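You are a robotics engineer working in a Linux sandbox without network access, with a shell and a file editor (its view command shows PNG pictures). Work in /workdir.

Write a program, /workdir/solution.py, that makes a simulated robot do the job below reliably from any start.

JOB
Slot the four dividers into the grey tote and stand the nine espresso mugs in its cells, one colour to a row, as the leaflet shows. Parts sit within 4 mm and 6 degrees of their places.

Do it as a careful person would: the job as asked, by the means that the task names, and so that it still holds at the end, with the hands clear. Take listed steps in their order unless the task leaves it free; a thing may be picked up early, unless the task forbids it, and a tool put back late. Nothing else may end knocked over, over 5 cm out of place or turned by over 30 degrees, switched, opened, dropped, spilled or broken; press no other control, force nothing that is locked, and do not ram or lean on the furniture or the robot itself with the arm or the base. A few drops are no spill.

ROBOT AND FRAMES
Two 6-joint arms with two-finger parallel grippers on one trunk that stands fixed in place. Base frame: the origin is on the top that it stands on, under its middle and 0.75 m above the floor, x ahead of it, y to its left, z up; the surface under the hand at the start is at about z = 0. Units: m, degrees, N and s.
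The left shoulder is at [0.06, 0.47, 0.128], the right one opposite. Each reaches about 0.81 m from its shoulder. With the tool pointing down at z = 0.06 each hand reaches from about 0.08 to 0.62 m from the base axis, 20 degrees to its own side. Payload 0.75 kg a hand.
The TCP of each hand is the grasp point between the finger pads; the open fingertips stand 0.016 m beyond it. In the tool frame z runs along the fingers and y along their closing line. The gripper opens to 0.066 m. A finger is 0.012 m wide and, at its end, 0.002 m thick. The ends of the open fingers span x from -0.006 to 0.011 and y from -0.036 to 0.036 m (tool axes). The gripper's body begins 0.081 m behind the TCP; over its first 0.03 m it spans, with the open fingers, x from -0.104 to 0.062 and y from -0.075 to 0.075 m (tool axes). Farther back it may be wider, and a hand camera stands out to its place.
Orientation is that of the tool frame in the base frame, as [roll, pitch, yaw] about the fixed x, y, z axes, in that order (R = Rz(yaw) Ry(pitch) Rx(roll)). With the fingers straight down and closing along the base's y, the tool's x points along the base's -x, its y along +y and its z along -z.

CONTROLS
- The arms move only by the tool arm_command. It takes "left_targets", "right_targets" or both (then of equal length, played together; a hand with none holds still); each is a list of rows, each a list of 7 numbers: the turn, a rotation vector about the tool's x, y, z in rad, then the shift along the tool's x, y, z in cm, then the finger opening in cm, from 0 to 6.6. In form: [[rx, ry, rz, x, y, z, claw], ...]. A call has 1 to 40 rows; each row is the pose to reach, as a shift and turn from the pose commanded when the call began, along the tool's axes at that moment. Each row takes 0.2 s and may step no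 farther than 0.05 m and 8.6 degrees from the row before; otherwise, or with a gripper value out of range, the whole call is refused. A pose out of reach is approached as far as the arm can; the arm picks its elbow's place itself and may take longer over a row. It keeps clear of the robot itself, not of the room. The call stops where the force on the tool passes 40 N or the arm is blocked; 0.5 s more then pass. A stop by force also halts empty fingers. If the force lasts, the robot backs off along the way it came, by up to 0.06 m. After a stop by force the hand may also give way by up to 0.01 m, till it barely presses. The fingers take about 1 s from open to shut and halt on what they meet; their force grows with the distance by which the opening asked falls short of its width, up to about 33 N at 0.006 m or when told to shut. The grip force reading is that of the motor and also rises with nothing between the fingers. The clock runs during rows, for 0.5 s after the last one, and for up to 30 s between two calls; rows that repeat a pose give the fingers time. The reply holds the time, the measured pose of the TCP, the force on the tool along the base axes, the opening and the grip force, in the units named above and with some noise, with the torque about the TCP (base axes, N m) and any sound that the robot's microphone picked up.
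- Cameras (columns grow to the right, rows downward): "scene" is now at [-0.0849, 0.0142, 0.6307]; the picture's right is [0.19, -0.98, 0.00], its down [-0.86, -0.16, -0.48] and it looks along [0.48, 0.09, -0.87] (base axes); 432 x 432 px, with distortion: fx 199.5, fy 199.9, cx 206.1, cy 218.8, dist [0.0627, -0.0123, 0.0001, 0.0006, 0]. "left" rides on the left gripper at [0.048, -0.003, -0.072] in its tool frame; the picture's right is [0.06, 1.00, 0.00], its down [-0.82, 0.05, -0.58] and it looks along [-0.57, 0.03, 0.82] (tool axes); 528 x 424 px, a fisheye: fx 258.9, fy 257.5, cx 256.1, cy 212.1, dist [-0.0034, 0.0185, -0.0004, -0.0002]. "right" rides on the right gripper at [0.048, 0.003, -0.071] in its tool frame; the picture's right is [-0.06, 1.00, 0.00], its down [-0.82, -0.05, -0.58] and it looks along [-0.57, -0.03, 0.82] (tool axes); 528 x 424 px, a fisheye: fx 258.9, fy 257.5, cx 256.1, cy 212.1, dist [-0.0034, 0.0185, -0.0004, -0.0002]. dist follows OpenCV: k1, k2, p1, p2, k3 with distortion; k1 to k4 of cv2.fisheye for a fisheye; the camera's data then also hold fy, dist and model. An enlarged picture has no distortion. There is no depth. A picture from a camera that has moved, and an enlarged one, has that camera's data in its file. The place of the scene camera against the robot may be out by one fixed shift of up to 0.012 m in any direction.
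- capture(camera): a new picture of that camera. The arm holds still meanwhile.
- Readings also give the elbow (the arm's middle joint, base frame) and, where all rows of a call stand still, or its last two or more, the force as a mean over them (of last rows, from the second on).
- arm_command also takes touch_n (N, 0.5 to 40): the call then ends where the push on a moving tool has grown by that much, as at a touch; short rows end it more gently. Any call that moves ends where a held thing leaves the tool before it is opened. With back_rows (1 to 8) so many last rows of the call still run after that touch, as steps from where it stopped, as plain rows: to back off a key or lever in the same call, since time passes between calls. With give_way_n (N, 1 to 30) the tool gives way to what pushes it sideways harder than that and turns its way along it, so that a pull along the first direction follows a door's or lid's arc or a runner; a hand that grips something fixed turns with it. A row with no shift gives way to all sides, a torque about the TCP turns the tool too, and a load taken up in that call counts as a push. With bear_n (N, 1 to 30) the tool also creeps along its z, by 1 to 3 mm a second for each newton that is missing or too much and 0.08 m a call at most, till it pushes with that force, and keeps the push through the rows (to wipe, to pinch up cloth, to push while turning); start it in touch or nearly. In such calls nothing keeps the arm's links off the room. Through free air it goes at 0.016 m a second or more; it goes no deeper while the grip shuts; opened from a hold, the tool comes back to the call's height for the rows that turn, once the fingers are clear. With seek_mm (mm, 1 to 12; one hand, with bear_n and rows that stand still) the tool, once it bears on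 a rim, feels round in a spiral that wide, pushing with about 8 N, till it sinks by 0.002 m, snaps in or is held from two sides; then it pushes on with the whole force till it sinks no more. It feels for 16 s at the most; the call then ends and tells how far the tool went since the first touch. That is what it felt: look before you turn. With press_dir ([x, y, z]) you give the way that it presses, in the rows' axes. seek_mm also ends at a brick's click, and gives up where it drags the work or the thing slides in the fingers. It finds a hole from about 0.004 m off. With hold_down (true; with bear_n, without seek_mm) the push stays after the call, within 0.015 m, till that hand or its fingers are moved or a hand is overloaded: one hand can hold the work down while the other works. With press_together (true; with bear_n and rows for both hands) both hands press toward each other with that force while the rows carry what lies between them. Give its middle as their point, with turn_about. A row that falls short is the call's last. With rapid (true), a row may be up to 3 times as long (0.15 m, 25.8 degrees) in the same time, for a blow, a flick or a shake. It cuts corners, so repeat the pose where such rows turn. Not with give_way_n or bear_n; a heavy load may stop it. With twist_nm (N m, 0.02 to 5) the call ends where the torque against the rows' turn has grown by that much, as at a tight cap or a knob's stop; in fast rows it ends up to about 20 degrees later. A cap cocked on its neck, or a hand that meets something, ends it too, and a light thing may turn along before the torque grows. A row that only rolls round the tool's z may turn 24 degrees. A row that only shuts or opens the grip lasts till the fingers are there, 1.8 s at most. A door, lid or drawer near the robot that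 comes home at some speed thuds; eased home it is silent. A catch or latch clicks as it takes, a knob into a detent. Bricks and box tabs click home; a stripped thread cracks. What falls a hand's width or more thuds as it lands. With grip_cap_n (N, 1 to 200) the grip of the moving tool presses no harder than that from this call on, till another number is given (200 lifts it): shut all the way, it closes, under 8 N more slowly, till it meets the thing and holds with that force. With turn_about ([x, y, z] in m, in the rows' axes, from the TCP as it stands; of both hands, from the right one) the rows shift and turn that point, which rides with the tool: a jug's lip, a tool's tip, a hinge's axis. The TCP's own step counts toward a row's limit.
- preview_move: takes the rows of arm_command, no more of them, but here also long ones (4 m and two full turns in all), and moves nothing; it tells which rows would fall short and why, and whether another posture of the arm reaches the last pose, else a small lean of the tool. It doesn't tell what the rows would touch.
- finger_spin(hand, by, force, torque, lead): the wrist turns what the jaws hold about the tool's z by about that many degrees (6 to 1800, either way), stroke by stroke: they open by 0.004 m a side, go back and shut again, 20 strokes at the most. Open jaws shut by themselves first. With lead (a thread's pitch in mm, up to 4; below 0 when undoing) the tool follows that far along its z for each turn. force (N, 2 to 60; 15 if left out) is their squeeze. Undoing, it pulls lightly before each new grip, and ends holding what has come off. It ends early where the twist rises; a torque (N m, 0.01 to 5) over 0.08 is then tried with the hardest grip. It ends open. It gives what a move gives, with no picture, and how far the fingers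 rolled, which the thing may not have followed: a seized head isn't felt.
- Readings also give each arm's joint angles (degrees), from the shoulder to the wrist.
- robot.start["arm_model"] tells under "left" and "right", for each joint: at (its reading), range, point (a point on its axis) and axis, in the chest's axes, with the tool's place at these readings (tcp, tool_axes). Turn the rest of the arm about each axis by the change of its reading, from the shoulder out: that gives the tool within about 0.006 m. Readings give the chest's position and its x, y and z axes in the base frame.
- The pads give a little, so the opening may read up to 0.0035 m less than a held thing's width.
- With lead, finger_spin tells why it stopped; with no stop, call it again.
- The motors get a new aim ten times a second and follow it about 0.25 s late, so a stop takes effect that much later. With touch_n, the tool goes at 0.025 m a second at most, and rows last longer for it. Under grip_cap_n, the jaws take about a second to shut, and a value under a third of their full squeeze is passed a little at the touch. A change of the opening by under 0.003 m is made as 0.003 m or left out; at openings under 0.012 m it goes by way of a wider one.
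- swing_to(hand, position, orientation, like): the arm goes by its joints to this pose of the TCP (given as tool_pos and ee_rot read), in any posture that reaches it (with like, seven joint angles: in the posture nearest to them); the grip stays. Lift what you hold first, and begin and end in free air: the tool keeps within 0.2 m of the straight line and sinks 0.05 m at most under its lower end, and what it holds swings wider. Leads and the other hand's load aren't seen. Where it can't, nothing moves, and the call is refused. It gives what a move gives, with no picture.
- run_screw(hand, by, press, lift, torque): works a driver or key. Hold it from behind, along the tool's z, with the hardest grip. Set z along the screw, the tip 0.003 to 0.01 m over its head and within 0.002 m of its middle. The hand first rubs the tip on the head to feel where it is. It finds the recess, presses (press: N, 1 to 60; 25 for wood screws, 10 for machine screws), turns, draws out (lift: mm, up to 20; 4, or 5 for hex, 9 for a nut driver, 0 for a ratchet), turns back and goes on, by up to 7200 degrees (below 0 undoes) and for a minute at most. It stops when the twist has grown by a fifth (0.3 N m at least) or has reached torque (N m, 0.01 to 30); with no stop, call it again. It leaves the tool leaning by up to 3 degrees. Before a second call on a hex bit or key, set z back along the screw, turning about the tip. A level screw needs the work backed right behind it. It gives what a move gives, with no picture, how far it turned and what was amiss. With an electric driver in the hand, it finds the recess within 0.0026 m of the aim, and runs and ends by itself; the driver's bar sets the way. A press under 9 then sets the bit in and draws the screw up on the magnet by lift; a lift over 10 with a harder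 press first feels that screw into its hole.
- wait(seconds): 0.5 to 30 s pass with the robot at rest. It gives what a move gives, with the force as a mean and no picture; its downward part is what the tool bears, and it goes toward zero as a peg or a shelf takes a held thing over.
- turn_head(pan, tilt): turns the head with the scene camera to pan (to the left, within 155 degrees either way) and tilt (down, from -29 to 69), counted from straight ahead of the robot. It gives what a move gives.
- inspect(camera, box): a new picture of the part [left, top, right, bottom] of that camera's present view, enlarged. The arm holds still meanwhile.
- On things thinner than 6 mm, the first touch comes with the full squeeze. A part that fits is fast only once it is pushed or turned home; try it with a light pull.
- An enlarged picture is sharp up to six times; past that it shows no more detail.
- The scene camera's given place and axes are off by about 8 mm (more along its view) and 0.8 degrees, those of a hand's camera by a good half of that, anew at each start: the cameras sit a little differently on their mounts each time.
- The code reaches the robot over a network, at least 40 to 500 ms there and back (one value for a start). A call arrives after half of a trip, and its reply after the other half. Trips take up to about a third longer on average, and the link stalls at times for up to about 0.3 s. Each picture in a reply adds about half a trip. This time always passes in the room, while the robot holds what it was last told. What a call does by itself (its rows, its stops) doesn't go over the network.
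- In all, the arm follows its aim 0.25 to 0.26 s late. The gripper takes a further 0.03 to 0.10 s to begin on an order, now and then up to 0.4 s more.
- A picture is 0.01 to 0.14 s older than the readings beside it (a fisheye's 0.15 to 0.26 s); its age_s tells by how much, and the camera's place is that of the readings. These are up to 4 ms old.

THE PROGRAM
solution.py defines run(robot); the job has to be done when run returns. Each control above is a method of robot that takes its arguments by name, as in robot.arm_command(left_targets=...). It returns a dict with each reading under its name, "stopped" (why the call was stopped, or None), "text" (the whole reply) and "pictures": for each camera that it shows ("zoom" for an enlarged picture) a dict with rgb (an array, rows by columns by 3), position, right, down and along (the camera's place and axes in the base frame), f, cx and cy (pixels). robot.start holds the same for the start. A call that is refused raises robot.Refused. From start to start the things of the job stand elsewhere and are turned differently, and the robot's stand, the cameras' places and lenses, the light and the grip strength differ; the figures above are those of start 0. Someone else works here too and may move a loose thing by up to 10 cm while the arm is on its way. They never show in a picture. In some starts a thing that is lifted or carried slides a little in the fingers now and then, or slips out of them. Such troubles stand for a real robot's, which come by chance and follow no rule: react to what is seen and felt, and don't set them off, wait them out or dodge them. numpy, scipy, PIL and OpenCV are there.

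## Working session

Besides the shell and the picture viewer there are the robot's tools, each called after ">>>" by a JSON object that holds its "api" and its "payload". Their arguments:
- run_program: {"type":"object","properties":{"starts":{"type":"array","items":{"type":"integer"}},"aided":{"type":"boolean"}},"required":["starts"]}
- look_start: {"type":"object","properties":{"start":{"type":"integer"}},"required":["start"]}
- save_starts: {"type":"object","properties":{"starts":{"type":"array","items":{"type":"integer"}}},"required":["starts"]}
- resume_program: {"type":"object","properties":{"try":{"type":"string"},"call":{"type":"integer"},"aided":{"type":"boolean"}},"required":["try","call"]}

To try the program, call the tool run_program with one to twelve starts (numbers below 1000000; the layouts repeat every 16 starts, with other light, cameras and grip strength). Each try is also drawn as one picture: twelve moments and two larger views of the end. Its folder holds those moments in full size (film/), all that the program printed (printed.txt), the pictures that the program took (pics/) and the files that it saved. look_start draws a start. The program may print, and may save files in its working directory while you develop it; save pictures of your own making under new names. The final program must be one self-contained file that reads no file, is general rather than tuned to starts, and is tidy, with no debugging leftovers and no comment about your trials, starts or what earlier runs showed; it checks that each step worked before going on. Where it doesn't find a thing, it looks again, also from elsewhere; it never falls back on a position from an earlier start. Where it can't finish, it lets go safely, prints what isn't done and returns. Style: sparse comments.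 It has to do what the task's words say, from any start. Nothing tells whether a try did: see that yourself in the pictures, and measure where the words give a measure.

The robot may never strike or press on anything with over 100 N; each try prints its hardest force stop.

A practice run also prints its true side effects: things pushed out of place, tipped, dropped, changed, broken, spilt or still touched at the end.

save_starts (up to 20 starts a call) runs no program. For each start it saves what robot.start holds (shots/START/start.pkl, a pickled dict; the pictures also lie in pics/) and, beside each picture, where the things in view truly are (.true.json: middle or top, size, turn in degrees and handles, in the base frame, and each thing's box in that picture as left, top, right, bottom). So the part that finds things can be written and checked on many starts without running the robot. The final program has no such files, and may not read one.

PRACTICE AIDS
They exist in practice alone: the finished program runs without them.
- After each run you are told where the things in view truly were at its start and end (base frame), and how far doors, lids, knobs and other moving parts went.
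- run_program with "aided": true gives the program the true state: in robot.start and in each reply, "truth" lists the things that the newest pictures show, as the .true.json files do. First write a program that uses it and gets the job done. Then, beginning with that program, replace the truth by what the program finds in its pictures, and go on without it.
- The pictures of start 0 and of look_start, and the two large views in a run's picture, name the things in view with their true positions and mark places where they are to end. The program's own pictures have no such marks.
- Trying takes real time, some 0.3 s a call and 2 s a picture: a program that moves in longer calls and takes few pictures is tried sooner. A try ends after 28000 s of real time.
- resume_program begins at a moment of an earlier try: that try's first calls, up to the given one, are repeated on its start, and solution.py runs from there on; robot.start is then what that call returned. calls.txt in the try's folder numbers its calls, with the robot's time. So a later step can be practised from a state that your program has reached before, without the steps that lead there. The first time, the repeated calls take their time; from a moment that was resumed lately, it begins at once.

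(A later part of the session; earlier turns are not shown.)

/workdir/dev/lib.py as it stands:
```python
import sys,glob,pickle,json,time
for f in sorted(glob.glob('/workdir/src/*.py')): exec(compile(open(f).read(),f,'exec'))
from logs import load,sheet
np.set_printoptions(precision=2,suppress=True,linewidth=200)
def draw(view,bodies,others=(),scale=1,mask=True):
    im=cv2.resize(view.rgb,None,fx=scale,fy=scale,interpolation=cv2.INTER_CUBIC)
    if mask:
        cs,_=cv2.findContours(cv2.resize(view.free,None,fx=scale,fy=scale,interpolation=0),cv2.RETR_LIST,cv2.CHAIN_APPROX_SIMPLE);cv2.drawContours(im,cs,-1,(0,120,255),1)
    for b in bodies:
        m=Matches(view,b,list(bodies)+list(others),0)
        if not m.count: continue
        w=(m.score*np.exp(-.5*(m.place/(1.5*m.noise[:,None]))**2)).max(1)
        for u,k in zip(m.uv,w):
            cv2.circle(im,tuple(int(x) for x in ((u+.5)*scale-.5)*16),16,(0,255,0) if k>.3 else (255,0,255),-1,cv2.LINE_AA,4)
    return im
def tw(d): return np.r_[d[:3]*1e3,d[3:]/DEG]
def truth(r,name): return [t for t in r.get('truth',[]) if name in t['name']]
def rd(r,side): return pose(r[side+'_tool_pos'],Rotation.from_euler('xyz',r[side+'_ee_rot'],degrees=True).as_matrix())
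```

>>> {"api": "run_program", "payload": {"starts": [4012,4013,4014,4015,4016,4017,4018,4019,4020,4021,4022,4023]}}

```text
start 4012: the program ran to its end; ended at 1302 s after 878 calls; force stops 0; side effects: none; picture: runs/036_start4012/film.png
truly, at the start (base frame, m): grey tote middle [0.359, -0.032, 0.028], turned -10.0 degrees; long divider middle [0.37, -0.241, 0.028], turned 0.0 degrees; short divider middle [0.37, -0.205, 0.028], turned 0.0 degrees; long divider middle [0.37, -0.313, 0.028], turned 0.0 degrees; short divider middle [0.37, -0.277, 0.028], turned 0.0 degrees; blue espresso mug middle [0.171, 0.166, 0.03], turned -134.0 degrees; blue espresso mug middle [0.278, 0.195, 0.03], turned -49.0 degrees; blue espresso mug middle [0.54, 0.433, 0.03], turned -35.0 degrees; yellow espresso mug middle [0.409, 0.472, 0.03], turned 109.0 degrees; yellow espresso mug middle [0.595, 0.284, 0.03], turned -115.0 degrees; yellow espresso mug middle [0.374, 0.165, 0.03], turned -37.0 degrees; red espresso mug middle [0.465, 0.164, 0.03], turned -42.0 degrees; red espresso mug middle [0.444, 0.311, 0.03], turned -14.0 degrees; red espresso mug middle [0.28, 0.358, 0.03], turned -7.0 degrees; tote leaflet middle [0.625, -0.029, 0.133], turned -90.0 degrees; red ink valve middle [0.477, -0.445, 0.046], turned to 0.0 degrees (shut 0.0, open 90.0)
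truly, at the end (base frame, m): grey tote middle [0.358, -0.033, 0.028], turned -10.0 degrees; long divider middle [0.365, 0.003, 0.029], turned -10.0 degrees; short divider middle [0.318, -0.027, 0.029], turned 80.0 degrees; long divider middle [0.352, -0.07, 0.029], turned -10.0 degrees; short divider middle [0.397, -0.04, 0.029], turned 80.0 degrees; blue espresso mug middle [0.453, 0.027, 0.036], turned 29.0 degrees; blue espresso mug middle [0.374, 0.041, 0.036], turned 30.0 degrees; blue espresso mug middle [0.295, 0.055, 0.036], turned 30.0 degrees; yellow espresso mug middle [0.44, -0.045, 0.036], turned 30.0 degrees; yellow espresso mug middle [0.283, -0.018, 0.036], turned 29.0 degrees; yellow espresso mug middle [0.361, -0.032, 0.036], turned 30.0 degrees; red espresso mug middle [0.271, -0.091, 0.036], turned 30.0 degrees; red espresso mug middle [0.427, -0.119, 0.036], turned 30.0 degrees; red espresso mug middle [0.348, -0.104, 0.036], turned 30.0 degrees; address label middle [0.278, 0.675, 0.075], turned -90.0 degrees; label feeder middle [0.321, 0.675, 0.038], turned -90.0 degrees
truly, parts that move: red ink valve turns from 0 (shut) to 90 (open) degrees: 0 at the start, 0 to 0 on the way, 0 at the end
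done

start 4013: the program ran to its end; ended at 1000 s after 733 calls; force stops 0; side effects: none; picture: runs/036_start4013/film.png
truly, at the start (base frame, m): grey tote middle [0.368, -0.043, 0.028], turned -87.0 degrees; long divider middle [0.37, -0.241, 0.028], turned 0.0 degrees; short divider middle [0.37, -0.205, 0.028], turned 0.0 degrees; long divider middle [0.37, -0.313, 0.028], turned 0.0 degrees; short divider middle [0.37, -0.277, 0.028], turned 0.0 degrees; blue espresso mug middle [0.372, 0.253, 0.03], turned -52.0 degrees; blue espresso mug middle [0.178, 0.067, 0.03], turned -52.0 degrees; blue espresso mug middle [0.636, 0.314, 0.03], turned 141.0 degrees; yellow espresso mug middle [0.08, 0.265, 0.03], turned -158.0 degrees; yellow espresso mug middle [0.478, 0.289, 0.03], turned 19.0 degrees; yellow espresso mug middle [0.074, 0.167, 0.03], turned -97.0 degrees; red espresso mug middle [0.441, 0.15, 0.03], turned -43.0 degrees; red espresso mug middle [0.279, 0.363, 0.03], turned -41.0 degrees; red espresso mug middle [0.267, 0.206, 0.03], turned -57.0 degrees; tote leaflet middle [0.63, -0.015, 0.133], turned -89.0 degrees
truly, at the end (base frame, m): grey tote middle [0.369, -0.042, 0.028], turned -87.0 degrees; long divider middle [0.406, -0.04, 0.029], turned -87.0 degrees; short divider middle [0.367, -0.002, 0.029], turned 3.0 degrees; long divider middle [0.332, -0.044, 0.029], turned -87.0 degrees; short divider middle [0.371, -0.082, 0.029], turned 3.0 degrees; blue espresso mug middle [0.445, -0.04, 0.036], turned -47.0 degrees; blue espresso mug middle [0.448, -0.12, 0.036], turned -47.0 degrees; blue espresso mug middle [0.441, 0.04, 0.036], turned -47.0 degrees; yellow espresso mug middle [0.376, -0.125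, 0.036], turned -48.0 degrees; yellow espresso mug middle [0.372, -0.044, 0.036], turned -48.0 degrees; yellow espresso mug middle [0.366, 0.036, 0.036], turned -47.0 degrees; red espresso mug middle [0.297, -0.049, 0.036], turned -47.0 degrees; red espresso mug middle [0.292, 0.032, 0.036], turned -47.0 degrees; red espresso mug middle [0.302, -0.128, 0.036], turned -47.0 degrees; address label middle [0.278, 0.675, 0.075], turned -90.0 degrees; label feeder middle [0.321, 0.675, 0.038], turned -90.0 degrees
truly, parts that move: red ink valve turns from 0 (shut) to 90 (open) degrees: 0 at the start, 0 to 0 on the way, 0 at the end
the red part is not where it was
done

start 4014: the program ran to its end; ended at 807 s after 651 calls; force stops 0; side effects: none; picture: runs/036_start4014/film.png
truly, at the start (base frame, m): grey tote middle [0.382, -0.027, 0.028], turned -92.0 degrees; long divider middle [0.37, -0.241, 0.028], turned 0.0 degrees; short divider middle [0.37, -0.205, 0.028], turned 0.0 degrees; long divider middle [0.37, -0.313, 0.028], turned 0.0 degrees; short divider middle [0.37, -0.277, 0.028], turned 0.0 degrees; blue espresso mug middle [0.109, 0.316, 0.03], turned -52.0 degrees; blue espresso mug middle [0.179, 0.059, 0.03], turned -174.0 degrees; blue espresso mug middle [0.458, 0.287, 0.03], turned -75.0 degrees; yellow espresso mug middle [0.287, 0.413, 0.03], turned 18.0 degrees; yellow espresso mug middle [0.637, 0.269, 0.03], turned 69.0 degrees; yellow espresso mug middle [0.372, 0.168, 0.03], turned -37.0 degrees; red espresso mug middle [0.466, 0.18, 0.03], turned -41.0 degrees; red espresso mug middle [0.346, 0.306, 0.03], turned -10.0 degrees; red espresso mug middle [0.26, 0.201, 0.03], turned 8.0 degrees; tote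 leaflet middle [0.634, -0.02, 0.133], turned -90.0 degrees; red ink valve middle [0.477, -0.445, 0.046], turned to 0.0 degrees (shut 0.0, open 90.0)
truly, at the end (base frame, m): grey tote middle [0.383, -0.026, 0.028], turned -92.0 degrees; long divider middle [0.42, -0.027, 0.029], turned -92.0 degrees; short divider middle [0.385, 0.013, 0.029], turned -2.0 degrees; long divider middle [0.346, -0.025, 0.029], turned -92.0 degrees; short divider middle [0.382, -0.066, 0.029], turned -2.0 degrees; blue espresso mug middle [0.461, 0.048, 0.036], turned -52.0 degrees; blue espresso mug middle [0.457, -0.111, 0.036], turned -53.0 degrees; blue espresso mug middle [0.458, -0.032, 0.036], turned -52.0 degrees; yellow espresso mug middle [0.384, -0.029, 0.036], turned -52.0 degrees; yellow espresso mug middle [0.388, 0.051, 0.036], turned -52.0 degrees; yellow espresso mug middle [0.382, -0.108, 0.036], turned -52.0 degrees; red espresso mug middle [0.309, -0.106, 0.036], turned -52.0 degrees; red espresso mug middle [0.313, 0.052, 0.036], turned -53.0 degrees; red espresso mug middle [0.311, -0.027, 0.036], turned -52.0 degrees; address label middle [0.278, 0.675, 0.075], turned -90.0 degrees; label feeder middle [0.321, 0.675, 0.038], turned -90.0 degrees
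truly, parts that move: red ink valve turns from 0 (shut) to 90 (open) degrees: 0 at the start, 0 to 0 on the way, 0 at the end
done

start 4015: the program ran to its end; ended at 1168 s after 828 calls; force stops 0; side effects: none; picture: runs/036_start4015/film.png
truly, at the start (base frame, m): grey tote middle [0.328, -0.101, 0.028], turned -95.0 degrees; long divider middle [0.32, -0.291, 0.028], turned 0.0 degrees; short divider middle [0.32, -0.255, 0.028], turned 0.0 degrees; long divider middle [0.32, -0.363, 0.028], turned 0.0 degrees; short divider middle [0.32, -0.327, 0.028], turned 0.0 degrees; blue espresso mug middle [0.322, 0.203, 0.03], turned -52.0 degrees; blue espresso mug middle [0.112, 0.093, 0.03], turned -148.0 degrees; blue espresso mug middle [0.525, 0.265, 0.03], turned -9.0 degrees; yellow espresso mug middle [0.008, 0.312, 0.03], turned 127.0 degrees; yellow espresso mug middle [0.417, 0.214, 0.03], turned -49.0 degrees; yellow espresso mug middle [0.281, 0.112, 0.03], turned -33.0 degrees; red espresso mug middle [0.413, 0.096, 0.03], turned -29.0 degrees; red espresso mug middle [0.363, 0.321, 0.03], turned 168.0 degrees; red espresso mug middle [0.199, 0.205, 0.03], turned -77.0 degrees; tote leaflet middle [0.579, -0.077, 0.133], turned -90.0 degrees; red ink valve middle [0.427, -0.495, 0.046], turned to 0.0 degrees (shut 0.0, open 90.0)
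truly, at the end (base frame, m): grey tote middle [0.328, -0.101, 0.028], turned -95.0 degrees; long divider middle [0.365, -0.104, 0.029], turned -95.0 degrees; short divider middle [0.332, -0.061, 0.029], turned -5.0 degrees; long divider middle [0.291, -0.097, 0.029], turned -95.0 degrees; short divider middle [0.325, -0.141, 0.029], turned -6.0 degrees; blue espresso mug middle [0.412, -0.03, 0.036], turned -56.0 degrees; blue espresso mug middle [0.397, -0.19, 0.036], turned -56.0 degrees; blue espresso mug middle [0.403, -0.11, 0.036], turned -56.0 degrees; yellow espresso mug middle [0.33, -0.102, 0.036], turned -56.0 degrees; yellow espresso mug middle [0.338, -0.024, 0.036], turned -56.0 degrees; yellow espresso mug middle [0.323, -0.184, 0.036], turned -57.0 degrees; red espresso mug middle [0.249, -0.176, 0.036], turned -56.0 degrees; red espresso mug middle [0.257, -0.096, 0.036], turned -56.0 degrees; red espresso mug middle [0.264, -0.017, 0.036], turned -56.0 degrees; address label middle [0.228, 0.625, 0.075], turned -90.0 degrees; label feeder middle [0.271, 0.625, 0.038], turned -90.0 degrees
truly, parts that move: red ink valve turns from 0 (shut) to 90 (open) degrees: 0 at the start, 0 to 0 on the way, 0 at the end
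left arm: stopped in row 5 (left hand): the held thing left the tool; the commanded pose is now the measured one
done

start 4016: the program ran to its end; ended at 1162 s after 816 calls; force stops 0; side effects: none; picture: runs/036_start4016/film.png
truly, at the start (base frame, m): grey tote middle [0.346, -0.048, 0.028], turned -85.0 degrees; long divider middle [0.37, -0.241, 0.028], turned 0.0 degrees; short divider middle [0.37, -0.205, 0.028], turned 0.0 degrees; long divider middle [0.37, -0.313, 0.028], turned 0.0 degrees; short divider middle [0.37, -0.277, 0.028], turned 0.0 degrees; blue espresso mug middle [0.372, 0.253, 0.03], turned -52.0 degrees; blue espresso mug middle [0.076, 0.335, 0.03], turned -158.0 degrees; blue espresso mug middle [0.613, 0.379, 0.03], turned 33.0 degrees; yellow espresso mug middle [0.239, 0.289, 0.03], turned -169.0 degrees; yellow espresso mug middle [0.465, 0.3, 0.03], turned -53.0 degrees; yellow espresso mug middle [0.374, 0.165, 0.03], turned -37.0 degrees; red espresso mug middle [0.465, 0.164, 0.03], turned -42.0 degrees; red espresso mug middle [0.368, 0.361, 0.03], turned -33.0 degrees; red espresso mug middle [0.158, 0.111, 0.03], turned -6.0 degrees; red ink valve middle [0.477, -0.445, 0.046], turned to 0.0 degrees (shut 0.0, open 90.0); pink hose plug middle [0.406, -0.503, 0.006], turned 179.0 degrees
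truly, at the end (base frame, m): grey tote middle [0.346, -0.047, 0.028], turned -85.0 degrees; long divider middle [0.383, -0.044, 0.029], turned -85.0 degrees; short divider middle [0.344, -0.008, 0.029], turned 5.0 degrees; long divider middle [0.31, -0.05, 0.029], turned -85.0 degrees; short divider middle [0.351, -0.087, 0.029], turned 5.0 degrees; blue espresso mug middle [0.43, -0.124, 0.036], turned -46.0 degrees; blue espresso mug middle [0.417, 0.036, 0.036], turned -46.0 degrees; blue espresso mug middle [0.423, -0.043, 0.036], turned -46.0 degrees; yellow espresso mug middle [0.343, 0.03, 0.036], turned -46.0 degrees; yellow espresso mug middle [0.355, -0.129, 0.036], turned -46.0 degrees; yellow espresso mug middle [0.35, -0.049, 0.036], turned -46.0 degrees; red espresso mug middle [0.276, -0.055, 0.036], turned -46.0 degrees; red espresso mug middle [0.268, 0.024, 0.036], turned -46.0 degrees; red espresso mug middle [0.282, -0.137, 0.036], turned -45.0 degrees; address label middle [0.278, 0.675, 0.075], turned -90.0 degrees; label feeder middle [0.321, 0.675, 0.038], turned -90.0 degrees
truly, parts that move: red ink valve turns from 0 (shut) to 90 (open) degrees: 0 at the start, 0 to 0 on the way, 0 at the end
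the red part is not where it was
done

start 4017: the program ran to its end; ended at 1050 s after 628 calls; force stops 0; side effects: none; picture: runs/036_start4017/film.png
truly, at the start (base frame, m): grey tote middle [0.381, -0.031, 0.028], turned -91.0 degrees; long divider middle [0.37, -0.241, 0.028], turned 0.0 degrees; short divider middle [0.37, -0.205, 0.028], turned 0.0 degrees; long divider middle [0.37, -0.313, 0.028], turned 0.0 degrees; short divider middle [0.37, -0.277, 0.028], turned 0.0 degrees; blue espresso mug middle [0.365, 0.254, 0.03], turned -82.0 degrees; blue espresso mug middle [0.17, -0.063, 0.03], turned -74.0 degrees; blue espresso mug middle [0.467, 0.307, 0.03], turned -103.0 degrees; yellow espresso mug middle [0.457, 0.462, 0.03], turned -179.0 degrees; yellow espresso mug middle [0.11, 0.167, 0.03], turned -115.0 degrees; yellow espresso mug middle [0.374, 0.165, 0.03], turned -37.0 degrees; red espresso mug middle [0.465, 0.164, 0.03], turned -42.0 degrees; red espresso mug middle [0.053, 0.279, 0.03], turned 160.0 degrees; red espresso mug middle [0.234, 0.365, 0.03], turned 73.0 degrees; tote leaflet middle [0.629, -0.01, 0.133], turned -89.0 degrees; red ink valve middle [0.477, -0.445, 0.046], turned to 0.0 degrees (shut 0.0, open 90.0)
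truly, at the end (base frame, m): grey tote middle [0.382, -0.031, 0.028], turned -91.0 degrees; long divider middle [0.419, -0.031, 0.029], turned -91.0 degrees; short divider middle [0.382, 0.01, 0.029], turned -1.0 degrees; long divider middle [0.345, -0.03, 0.029], turned -91.0 degrees; short divider middle [0.381, -0.07, 0.029], turned -1.0 degrees; blue espresso mug middle [0.458, -0.034, 0.036], turned -51.0 degrees; blue espresso mug middle [0.457, -0.114, 0.036], turned -52.0 degrees; blue espresso mug middle [0.459, 0.046, 0.036], turned -51.0 degrees; yellow espresso mug middle [0.384, 0.047, 0.036], turned -52.0 degrees; yellow espresso mug middle [0.384, -0.033, 0.036], turned -52.0 degrees; yellow espresso mug middle [0.383, -0.112, 0.036], turned -52.0 degrees; red espresso mug middle [0.309, -0.111, 0.036], turned -51.0 degrees; red espresso mug middle [0.31, 0.048, 0.036], turned -52.0 degrees; red espresso mug middle [0.309, -0.032, 0.036], turned -51.0 degrees; address label middle [0.278, 0.675, 0.075], turned -90.0 degrees; label feeder middle [0.321, 0.675, 0.038], turned -90.0 degrees
truly, parts that move: red ink valve turns from 0 (shut) to 90 (open) degrees: 0 at the start, 0 to 0 on the way, 0 at the end
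done

start 4018: the program ran to its end; ended at 1222 s after 840 calls; force stops 0; side effects: none; picture: runs/036_start4018/film.png
truly, at the start (base frame, m): grey tote middle [0.384, -0.083, 0.028], turned -94.0 degrees; long divider middle [0.37, -0.291, 0.028], turned 0.0 degrees; short divider middle [0.37, -0.255, 0.028], turned 0.0 degrees; long divider middle [0.37, -0.363, 0.028], turned 0.0 degrees; short divider middle [0.37, -0.327, 0.028], turned 0.0 degrees; blue espresso mug middle [0.162, -0.033, 0.03], turned 163.0 degrees; blue espresso mug middle [0.138, 0.074, 0.03], turned -130.0 degrees; blue espresso mug middle [0.576, 0.338, 0.03], turned -69.0 degrees; yellow espresso mug middle [0.402, 0.399, 0.03], turned -106.0 degrees; yellow espresso mug middle [0.535, 0.203, 0.03], turned -11.0 degrees; yellow espresso mug middle [0.357, 0.123, 0.03], turned -64.0 degrees; red espresso mug middle [0.457, 0.106, 0.03], turned -178.0 degrees; red espresso mug middle [0.389, 0.238, 0.03], turned -121.0 degrees; red espresso mug middle [0.255, 0.26, 0.03], turned 83.0 degrees; tote leaflet middle [0.634, -0.07, 0.133], turned -90.0 degrees; red ink valve middle [0.477, -0.495, 0.046], turned to 0.0 degrees (shut 0.0, open 90.0)
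truly, at the end (base frame, m): grey tote middle [0.384, -0.083, 0.028], turned -94.0 degrees; long divider middle [0.42, -0.086, 0.029], turned -94.0 degrees; short divider middle [0.387, -0.043, 0.029], turned -4.0 degrees; long divider middle [0.347, -0.081, 0.029], turned -94.0 degrees; short divider middle [0.381, -0.123, 0.029], turned -4.0 degrees; blue espresso mug middle [0.464, -0.012, 0.036], turned -54.0 degrees; blue espresso mug middle [0.454, -0.171, 0.036], turned -54.0 degrees; blue espresso mug middle [0.459, -0.091, 0.036], turned -55.0 degrees; yellow espresso mug middle [0.39, -0.007, 0.036], turned -55.0 degrees; yellow espresso mug middle [0.385, -0.086, 0.036], turned -55.0 degrees; yellow espresso mug middle [0.38, -0.166, 0.036], turned -55.0 degrees; red espresso mug middle [0.317, 0.0, 0.036], turned -55.0 degrees; red espresso mug middle [0.306, -0.161, 0.036], turned -54.0 degrees; red espresso mug middle [0.311, -0.08, 0.036], turned -55.0 degrees; address label middle [0.278, 0.625, 0.075], turned -90.0 degrees; label feeder middle [0.321, 0.625, 0.038], turned -90.0 degrees
truly, parts that move: red ink valve turns from 0 (shut) to 90 (open) degrees: 0 at the start, 0 to 0 on the way, 0 at the end
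right arm: stopped in row 13 (right hand): the held thing left the tool; the commanded pose is now the measured one
the blue part is not where it was
done

start 4019: the program ran to its end; ended at 1194 s after 792 calls; force stops 0; side effects: none; picture: runs/036_start4019/film.png
truly, at the start (base frame, m): grey tote middle [0.373, -0.033, 0.028], turned -95.0 degrees; long divider middle [0.37, -0.241, 0.028], turned 0.0 degrees; short divider middle [0.37, -0.205, 0.028], turned 0.0 degrees; long divider middle [0.37, -0.313, 0.028], turned 0.0 degrees; short divider middle [0.37, -0.277, 0.028], turned 0.0 degrees; blue espresso mug middle [0.402, 0.302, 0.03], turned -36.0 degrees; blue espresso mug middle [0.246, 0.16, 0.03], turned -42.0 degrees; blue espresso mug middle [0.376, 0.483, 0.03], turned 179.0 degrees; yellow espresso mug middle [0.468, 0.411, 0.03], turned -172.0 degrees; yellow espresso mug middle [0.581, 0.272, 0.03], turned 81.0 degrees; yellow espresso mug middle [0.373, 0.159, 0.03], turned -31.0 degrees; red espresso mug middle [0.466, 0.187, 0.03], turned -39.0 degrees; red espresso mug middle [0.286, 0.396, 0.03], turned 24.0 degrees; red espresso mug middle [0.249, 0.29, 0.03], turned -64.0 degrees; tote leaflet middle [0.634, -0.02, 0.133], turned -90.0 degrees; address label middle [0.278, 0.675, 0.075], turned -90.0 degrees
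truly, at the end (base frame, m): grey tote middle [0.375, -0.031, 0.028], turned -95.0 degrees; long divider middle [0.412, -0.034, 0.029], turned -95.0 degrees; short divider middle [0.379, 0.009, 0.029], turned -5.0 degrees; long divider middle [0.339, -0.028, 0.029], turned -95.0 degrees; short divider middle [0.372, -0.071, 0.029], turned -5.0 degrees; blue espresso mug middle [0.458, 0.04, 0.036], turned -54.0 degrees; blue espresso mug middle [0.445, -0.12, 0.036], turned -56.0 degrees; blue espresso mug middle [0.451, -0.039, 0.036], turned -55.0 degrees; yellow espresso mug middle [0.378, -0.033, 0.036], turned -55.0 degrees; yellow espresso mug middle [0.384, 0.046, 0.036], turned -55.0 degrees; yellow espresso mug middle [0.371, -0.115, 0.036], turned -56.0 degrees; red espresso mug middle [0.31, 0.052, 0.036], turned -55.0 degrees; red espresso mug middle [0.298, -0.107, 0.036], turned -55.0 degrees; red espresso mug middle [0.304, -0.028, 0.036], turned -55.0 degrees; address label middle [0.278, 0.675, 0.075], turned -90.0 degrees; label feeder middle [0.321, 0.675, 0.038], turned -90.0 degrees
truly, parts that move: red ink valve turns from 0 (shut) to 90 (open) degrees: 0 at the start, 0 to 0 on the way, 0 at the end
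left arm: stopped in row 12 (left hand): the held thing left the tool; the commanded pose is now the measured one
left arm: stopped in row 7 (left hand): the held thing left the tool; the commanded pose is now the measured one
done

start 4020: the program ran to its end; ended at 1079 s after 729 calls; force stops 0; side effects: none; picture: runs/036_start4020/film.png
truly, at the start (base frame, m): grey tote middle [0.352, -0.074, 0.028], turned -88.0 degrees; long divider middle [0.32, -0.291, 0.028], turned 0.0 degrees; short divider middle [0.32, -0.255, 0.028], turned 0.0 degrees; long divider middle [0.32, -0.363, 0.028], turned 0.0 degrees; short divider middle [0.32, -0.327, 0.028], turned 0.0 degrees; blue espresso mug middle [0.353, 0.313, 0.03], turned 31.0 degrees; blue espresso mug middle [0.137, -0.087, 0.03], turned -96.0 degrees; blue espresso mug middle [0.537, 0.324, 0.03], turned 42.0 degrees; yellow espresso mug middle [0.055, 0.119, 0.03], turned -122.0 degrees; yellow espresso mug middle [0.454, 0.207, 0.03], turned -44.0 degrees; yellow espresso mug middle [0.318, 0.117, 0.03], turned -30.0 degrees; red espresso mug middle [0.421, 0.114, 0.03], turned -38.0 degrees; red espresso mug middle [0.114, 0.254, 0.03], turned -109.0 degrees; red espresso mug middle [0.235, 0.29, 0.03], turned 166.0 degrees; tote leaflet middle [0.584, -0.07, 0.133], turned -90.0 degrees; red ink valve middle [0.427, -0.495, 0.046], turned to 0.0 degrees (shut 0.0, open 90.0)
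truly, at the end (base frame, m): grey tote middle [0.353, -0.074, 0.028], turned -88.0 degrees; long divider middle [0.39, -0.073, 0.029], turned -88.0 degrees; short divider middle [0.352, -0.034, 0.029], turned 2.0 degrees; long divider middle [0.316, -0.075, 0.029], turned -88.0 degrees; short divider middle [0.355, -0.114, 0.029], turned 2.0 degrees; blue espresso mug middle [0.429, -0.074, 0.036], turned -49.0 degrees; blue espresso mug middle [0.432, -0.154, 0.036], turned -50.0 degrees; blue espresso mug middle [0.426, 0.005, 0.036], turned -50.0 degrees; yellow espresso mug middle [0.355, -0.076, 0.036], turned -49.0 degrees; yellow espresso mug middle [0.352, 0.004, 0.036], turned -49.0 degrees; yellow espresso mug middle [0.358, -0.155, 0.036], turned -49.0 degrees; red espresso mug middle [0.281, -0.078, 0.036], turned -48.0 degrees; red espresso mug middle [0.284, -0.159, 0.036], turned -49.0 degrees; red espresso mug middle [0.279, 0.0, 0.036], turned -49.0 degrees; address label middle [0.228, 0.625, 0.075], turned -90.0 degrees; label feeder middle [0.271, 0.625, 0.038], turned -90.0 degrees
truly, parts that move: red ink valve turns from 0 (shut) to 90 (open) degrees: 0 at the start, 0 to 0 on the way, 0 at the end
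the red part is not where it was
done

start 4021: the program ran to its end; ended at 1276 s after 825 calls; force stops 0; side effects: none; picture: runs/036_start4021/film.png
truly, at the start (base frame, m): grey tote middle [0.379, -0.038, 0.028], turned 11.0 degrees; long divider middle [0.37, -0.241, 0.028], turned 0.0 degrees; short divider middle [0.37, -0.205, 0.028], turned 0.0 degrees; long divider middle [0.37, -0.313, 0.028], turned 0.0 degrees; short divider middle [0.37, -0.277, 0.028], turned 0.0 degrees; blue espresso mug middle [0.13, 0.269, 0.03], turned 138.0 degrees; blue espresso mug middle [0.1, 0.084, 0.03], turned 137.0 degrees; blue espresso mug middle [0.551, 0.436, 0.03], turned -43.0 degrees; yellow espresso mug middle [0.253, 0.453, 0.03], turned 106.0 degrees; yellow espresso mug middle [0.549, 0.286, 0.03], turned 13.0 degrees; yellow espresso mug middle [0.322, 0.174, 0.03], turned -44.0 degrees; red espresso mug middle [0.436, 0.209, 0.03], turned -29.0 degrees; red espresso mug middle [0.432, 0.337, 0.03], turned 16.0 degrees; red espresso mug middle [0.28, 0.337, 0.03], turned 95.0 degrees; tote leaflet middle [0.634, -0.02, 0.133], turned -90.0 degrees; red ink valve middle [0.477, -0.445, 0.046], turned to 0.0 degrees (shut 0.0, open 90.0)
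truly, at the end (base frame, m): grey tote middle [0.378, -0.036, 0.028], turned 10.0 degrees; long divider middle [0.371, 0.001, 0.029], turned 10.0 degrees; short divider middle [0.339, -0.043, 0.029], turned 100.0 degrees; long divider middle [0.384, -0.072, 0.029], turned 10.0 degrees; short divider middle [0.418, -0.028, 0.029], turned 100.0 degrees; blue espresso mug middle [0.367, 0.04, 0.036], turned 49.0 degrees; blue espresso mug middle [0.447, 0.054, 0.036], turned 50.0 degrees; blue espresso mug middle [0.288, 0.025, 0.036], turned 49.0 degrees; yellow espresso mug middle [0.38, -0.033, 0.036], turned 49.0 degrees; yellow espresso mug middle [0.46, -0.018, 0.036], turned 50.0 degrees; yellow espresso mug middle [0.301, -0.047, 0.036], turned 50.0 degrees; red espresso mug middle [0.313, -0.12, 0.036], turned 49.0 degrees; red espresso mug middle [0.472, -0.092, 0.036], turned 49.0 degrees; red espresso mug middle [0.393, -0.106, 0.036], turned 49.0 degrees; address label middle [0.278, 0.675, 0.075], turned -90.0 degrees; label feeder middle [0.321, 0.675, 0.038], turned -90.0 degrees
truly, parts that move: red ink valve turns from 0 (shut) to 90 (open) degrees: 0 at the start, 0 to 0 on the way, 0 at the end
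done

start 4022: the program ran to its end; ended at 894 s after 633 calls; force stops 0; side effects: none; picture: runs/036_start4022/film.png
truly, at the start (base frame, m): grey tote middle [0.326, 0.028, 0.028], turned -88.0 degrees; long divider middle [0.32, -0.191, 0.028], turned 0.0 degrees; short divider middle [0.32, -0.155, 0.028], turned 0.0 degrees; long divider middle [0.32, -0.263, 0.028], turned 0.0 degrees; short divider middle [0.32, -0.227, 0.028], turned 0.0 degrees; blue espresso mug middle [0.322, 0.303, 0.03], turned -52.0 degrees; blue espresso mug middle [0.1, 0.277, 0.03], turned 112.0 degrees; blue espresso mug middle [0.514, 0.316, 0.03], turned 78.0 degrees; yellow espresso mug middle [0.187, 0.388, 0.03], turned -150.0 degrees; yellow espresso mug middle [0.215, 0.499, 0.03], turned 40.0 degrees; yellow espresso mug middle [0.324, 0.215, 0.03], turned -37.0 degrees; red espresso mug middle [0.415, 0.214, 0.03], turned -42.0 degrees; red espresso mug middle [0.423, 0.339, 0.03], turned 3.0 degrees; red espresso mug middle [0.075, 0.101, 0.03], turned 144.0 degrees; red ink valve middle [0.427, -0.395, 0.046], turned to 0.0 degrees (shut 0.0, open 90.0); pink hose plug middle [0.356, -0.453, 0.006], turned 179.0 degrees
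truly, at the end (base frame, m): grey tote middle [0.325, 0.026, 0.028], turned -87.0 degrees; long divider middle [0.362, 0.028, 0.029], turned -87.0 degrees; short divider middle [0.324, 0.066, 0.029], turned 3.0 degrees; long divider middle [0.289, 0.024, 0.029], turned -87.0 degrees; short divider middle [0.328, -0.014, 0.029], turned 3.0 degrees; blue espresso mug middle [0.405, -0.053, 0.036], turned -48.0 degrees; blue espresso mug middle [0.401, 0.027, 0.036], turned -48.0 degrees; blue espresso mug middle [0.398, 0.107, 0.036], turned -48.0 degrees; yellow espresso mug middle [0.327, 0.024, 0.036], turned -48.0 degrees; yellow espresso mug middle [0.323, 0.105, 0.036], turned -48.0 degrees; yellow espresso mug middle [0.331, -0.056, 0.036], turned -48.0 degrees; red espresso mug middle [0.258, -0.06, 0.036], turned -47.0 degrees; red espresso mug middle [0.25, 0.101, 0.036], turned -48.0 degrees; red espresso mug middle [0.254, 0.02, 0.036], turned -48.0 degrees; address label middle [0.228, 0.725, 0.075], turned -90.0 degrees; blue hose plug middle [0.276, -0.453, 0.006], turned 179.0 degrees
truly, parts that move: red ink valve turns from 0 (shut) to 90 (open) degrees: 0 at the start, 0 to 0 on the way, 0 at the end
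the yellow part is not where it was
done

start 4023: the program ran to its end; ended at 1106 s after 645 calls; force stops 0; side effects: none; picture: runs/036_start4023/film.png
truly, at the start (base frame, m): grey tote middle [0.383, -0.038, 0.028], turned -99.0 degrees; long divider middle [0.37, -0.241, 0.028], turned 0.0 degrees; short divider middle [0.37, -0.205, 0.028], turned 0.0 degrees; long divider middle [0.37, -0.313, 0.028], turned 0.0 degrees; short divider middle [0.37, -0.277, 0.028], turned 0.0 degrees; blue espresso mug middle [0.363, 0.174, 0.03], turned -58.0 degrees; blue espresso mug middle [0.195, 0.352, 0.03], turned 177.0 degrees; blue espresso mug middle [0.631, 0.321, 0.03], turned 113.0 degrees; yellow espresso mug middle [0.273, 0.439, 0.03], turned 84.0 degrees; yellow espresso mug middle [0.417, 0.294, 0.03], turned 88.0 degrees; yellow espresso mug middle [0.13, 0.074, 0.03], turned 85.0 degrees; red espresso mug middle [0.468, 0.178, 0.03], turned -8.0 degrees; red espresso mug middle [0.403, 0.469, 0.03], turned 44.0 degrees; red espresso mug middle [0.245, 0.24, 0.03], turned 179.0 degrees; tote leaflet middle [0.628, -0.012, 0.133], turned -90.0 degrees
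truly, at the end (base frame, m): grey tote middle [0.383, -0.038, 0.028], turned -99.0 degrees; long divider middle [0.42, -0.044, 0.029], turned -99.0 degrees; short divider middle [0.389, 0.001, 0.029], turned -9.0 degrees; long divider middle [0.347, -0.033, 0.029], turned -98.0 degrees; short divider middle [0.378, -0.078, 0.029], turned -9.0 degrees; blue espresso mug middle [0.447, -0.132, 0.036], turned -59.0 degrees; blue espresso mug middle [0.459, -0.051, 0.036], turned -59.0 degrees; blue espresso mug middle [0.47, 0.026, 0.036], turned -59.0 degrees; yellow espresso mug middle [0.397, 0.037, 0.036], turned -59.0 degrees; yellow espresso mug middle [0.385, -0.042, 0.036], turned -59.0 degrees; yellow espresso mug middle [0.373, -0.12, 0.036], turned -59.0 degrees; red espresso mug middle [0.3, -0.109, 0.036], turned -59.0 degrees; red espresso mug middle [0.324, 0.049, 0.036], turned -59.0 degrees; red espresso mug middle [0.311, -0.03, 0.036], turned -59.0 degrees; address label middle [0.278, 0.675, 0.075], turned -90.0 degrees; label feeder middle [0.321, 0.675, 0.038], turned -90.0 degrees
truly, parts that move: red ink valve turns from 0 (shut) to 90 (open) degrees: 0 at the start, 0 to 0 on the way, 0 at the end
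done
```

```bash
cd /workdir/dev; python3 judge.py - \
"t 358 -33 -10; l 365 3 -10; s 318 -27 80; l 352 -70 -10; s 397 -40 80; b 453 27 29; b 374 41 30; b 295 55 30; y 440 -45 30; y 283 -18 29; y 361 -32 30; r 271 -91 30; r 427 -119 30; r 348 -104 30" \
"t 369 -42 -87; l 406 -40 -87; s 367 -2 3; l 332 -44 -87; s 371 -82 3; b 445 -40 -47; b 448 -120 -47; b 441 40 -47; y 376 -125 -48; y 372 -44 -48; y 366 36 -47; r 297 -49 -47; r 292 32 -47; r 302 -128 -47" \
"t 383 -26 -92; l 420 -27 -92; s 385 13 -2; l 346 -25 -92; s 382 -66 -2; b 461 48 -52; b 457 -111 -53; b 458 -32 -52; y 384 -29 -52; y 388 51 -52; y 382 -108 -52; r 309 -106 -52; r 313 52 -53; r 311 -27 -52" \
"t 328 -101 -95; l 365 -104 -95; s 332 -61 -5; l 291 -97 -95; s 325 -141 -6; b 412 -30 -56; b 397 -190 -56; b 403 -110 -56; y 330 -102 -56; y 338 -24 -56; y 323 -184 -57; r 249 -176 -56; r 257 -96 -56; r 264 -17 -56" \
"t 346 -47 -85; l 383 -44 -85; s 344 -8 5; l 310 -50 -85; s 351 -87 5; b 430 -124 -46; b 417 36 -46; b 423 -43 -46; y 343 30 -46; y 355 -129 -46; y 350 -49 -46; r 276 -55 -46; r 268 24 -46; r 282 -137 -45" \
"t 382 -31 -91; l 419 -31 -91; s 382 10 -1; l 345 -30 -91; s 381 -70 -1; b 458 -34 -51; b 457 -114 -52; b 459 46 -51; y 384 47 -52; y 384 -33 -52; y 383 -112 -52; r 309 -111 -51; r 310 48 -52; r 309 -32 -51" \
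"t 384 -83 -94; l 420 -86 -94; s 387 -43 -4; l 347 -81 -94; s 381 -123 -4; b 464 -12 -54; b 454 -171 -54; b 459 -91 -55; y 390 -7 -55; y 385 -86 -55; y 380 -166 -55; r 317 0 -55; r 306 -161 -54; r 311 -80 -55" \
"t 375 -31 -95; l 412 -34 -95; s 379 9 -5; l 339 -28 -95; s 372 -71 -5; b 458 40 -54; b 445 -120 -56; b 451 -39 -55; y 378 -33 -55; y 384 46 -55; y 371 -115 -56; r 310 52 -55; r 298 -107 -55; r 304 -28 -55" \
"t 353 -74 -88; l 390 -73 -88; s 352 -34 2; l 316 -75 -88; s 355 -114 2; b 429 -74 -49; b 432 -154 -50; b 426 5 -50; y 355 -76 -49; y 352 4 -49; y 358 -155 -49; r 281 -78 -48; r 284 -159 -49; r 279 0 -49" \
"t 378 -36 10; l 371 1 10; s 339 -43 100; l 384 -72 10; s 418 -28 100; b 367 40 49; b 447 54 50; b 288 25 49; y 380 -33 49; y 460 -18 50; y 301 -47 50; r 313 -120 49; r 472 -92 49; r 393 -106 49" \
"t 325 26 -87; l 362 28 -87; s 324 66 3; l 289 24 -87; s 328 -14 3; b 405 -53 -48; b 401 27 -48; b 398 107 -48; y 327 24 -48; y 323 105 -48; y 331 -56 -48; r 258 -60 -47; r 250 101 -48; r 254 20 -48" \
"t 383 -38 -99; l 420 -44 -99; s 389 1 -9; l 347 -33 -98; s 378 -78 -9; b 447 -132 -59; b 459 -51 -59; b 470 26 -59; y 397 37 -59; y 385 -42 -59; y 373 -120 -59; r 300 -109 -59; r 324 49 -59; r 311 -30 -59"; cd ..; cmp solution.py dev/final_v2.py && echo same; for s in 4015 4018 4019; do echo == $s; grep -n -i "left the tool\|thud\|sound" runs/036_start$s/calls.txt | head; done
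```

```text
13 parts in 13 places, worst 1.7 mm 0.5 deg
13 parts in 13 places, worst 1.7 mm 0.5 deg
13 parts in 13 places, worst 2.0 mm 0.5 deg
13 parts in 13 places, worst 2.0 mm 1.5 deg
13 parts in 13 places, worst 1.8 mm 0.5 deg
13 parts in 13 places, worst 1.8 mm 0.5 deg
13 parts in 13 places, worst 1.9 mm 0.5 deg
13 parts in 13 places, worst 1.6 mm 1.5 deg
13 parts in 13 places, worst 1.6 mm 1.5 deg
13 parts in 13 places, worst 1.6 mm 0.5 deg
13 parts in 13 places, worst 1.8 mm 0.5 deg
13 parts in 13 places, worst 2.0 mm 1.0 deg
same
== 4015
== 4018
== 4019
```

View /workdir/runs/036_start4019/film.png

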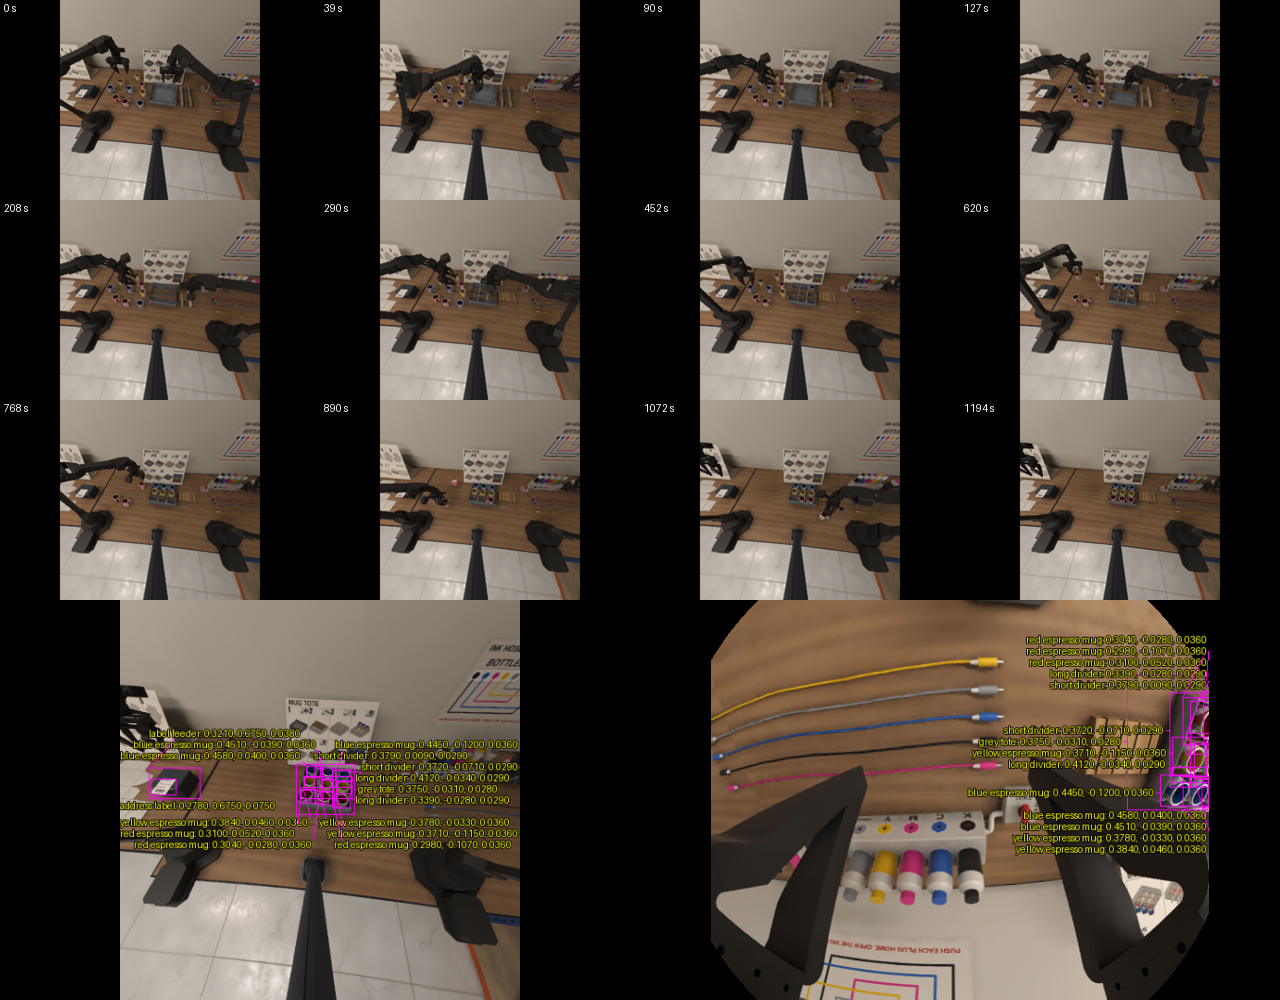

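```bash
cd /workdir; ls runs/036_start4019 runs/036_start4019/film; head -5 runs/036_start4019/calls.txt | cut -c1-250; for s in $(seq 4012 4023); do echo "== $s"; cat runs/036_start$s/printed.txt; grep -n -i "stop\|left the" runs/036_start$s/calls.txt | grep -vi touch | cut -c1-220 | head -5; done; ls runs/036_start4019/pics | tail -8
```

```text
runs/036_start4019:
calls.txt
film
film.png
pics
printed.txt
solution.py

runs/036_start4019/film:
00_0s.png
01_39s.png
02_90s.png
03_127s.png
04_208s.png
05_290s.png
06_452s.png
07_620s.png
08_768s.png
09_890s.png
10_1072s.png
11_1194s.png
1 2.5 s arm_command
2 3.4 s swing_to
3 6.8 s arm_command
4 8.4 s arm_command
5 9.4 s swing_to
== 4012
done
== 4013
the red part is not where it was
done
== 4014
done
== 4015
left arm: stopped in row 5 (left hand): the held thing left the tool; the commanded pose is now the measured one
done
== 4016
the red part is not where it was
done
== 4017
done
== 4018
right arm: stopped in row 13 (right hand): the held thing left the tool; the commanded pose is now the measured one
the blue part is not where it was
done
== 4019
left arm: stopped in row 12 (left hand): the held thing left the tool; the commanded pose is now the measured one
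left arm: stopped in row 7 (left hand): the held thing left the tool; the commanded pose is now the measured one
done
== 4020
the red part is not where it was
done
== 4021
done
== 4022
the yellow part is not where it was
done
== 4023
done
840_left.json
840_left.png
841_zoom.json
841_zoom.png
846_right.json
846_right.png
847_zoom.json
847_zoom.png
```

```bash
cd /workdir; python3 - <<'E'
from PIL import Image, ImageDraw
import glob
ims=[]
for s in range(4012,4024):
    fs=sorted(glob.glob(f'runs/036_start{s}/film/*.png'))
    im=Image.open(fs[-1]).convert('RGB');w,h=im.size
    c=im.crop((int(w*.2),int(h*.25),int(w*.8),int(h*.7))).resize((400,300),Image.LANCZOS)
    ImageDraw.Draw(c).text((4,4),str(s),fill=(255,255,0));ims.append(c)
S=Image.new('RGB',(1600,900))
for i,c in enumerate(ims):S.paste(c,((i%4)*400,(i//4)*300))
S.save('/tmp/ends036.png');print(w,h)
E
```

```text
640 400
```

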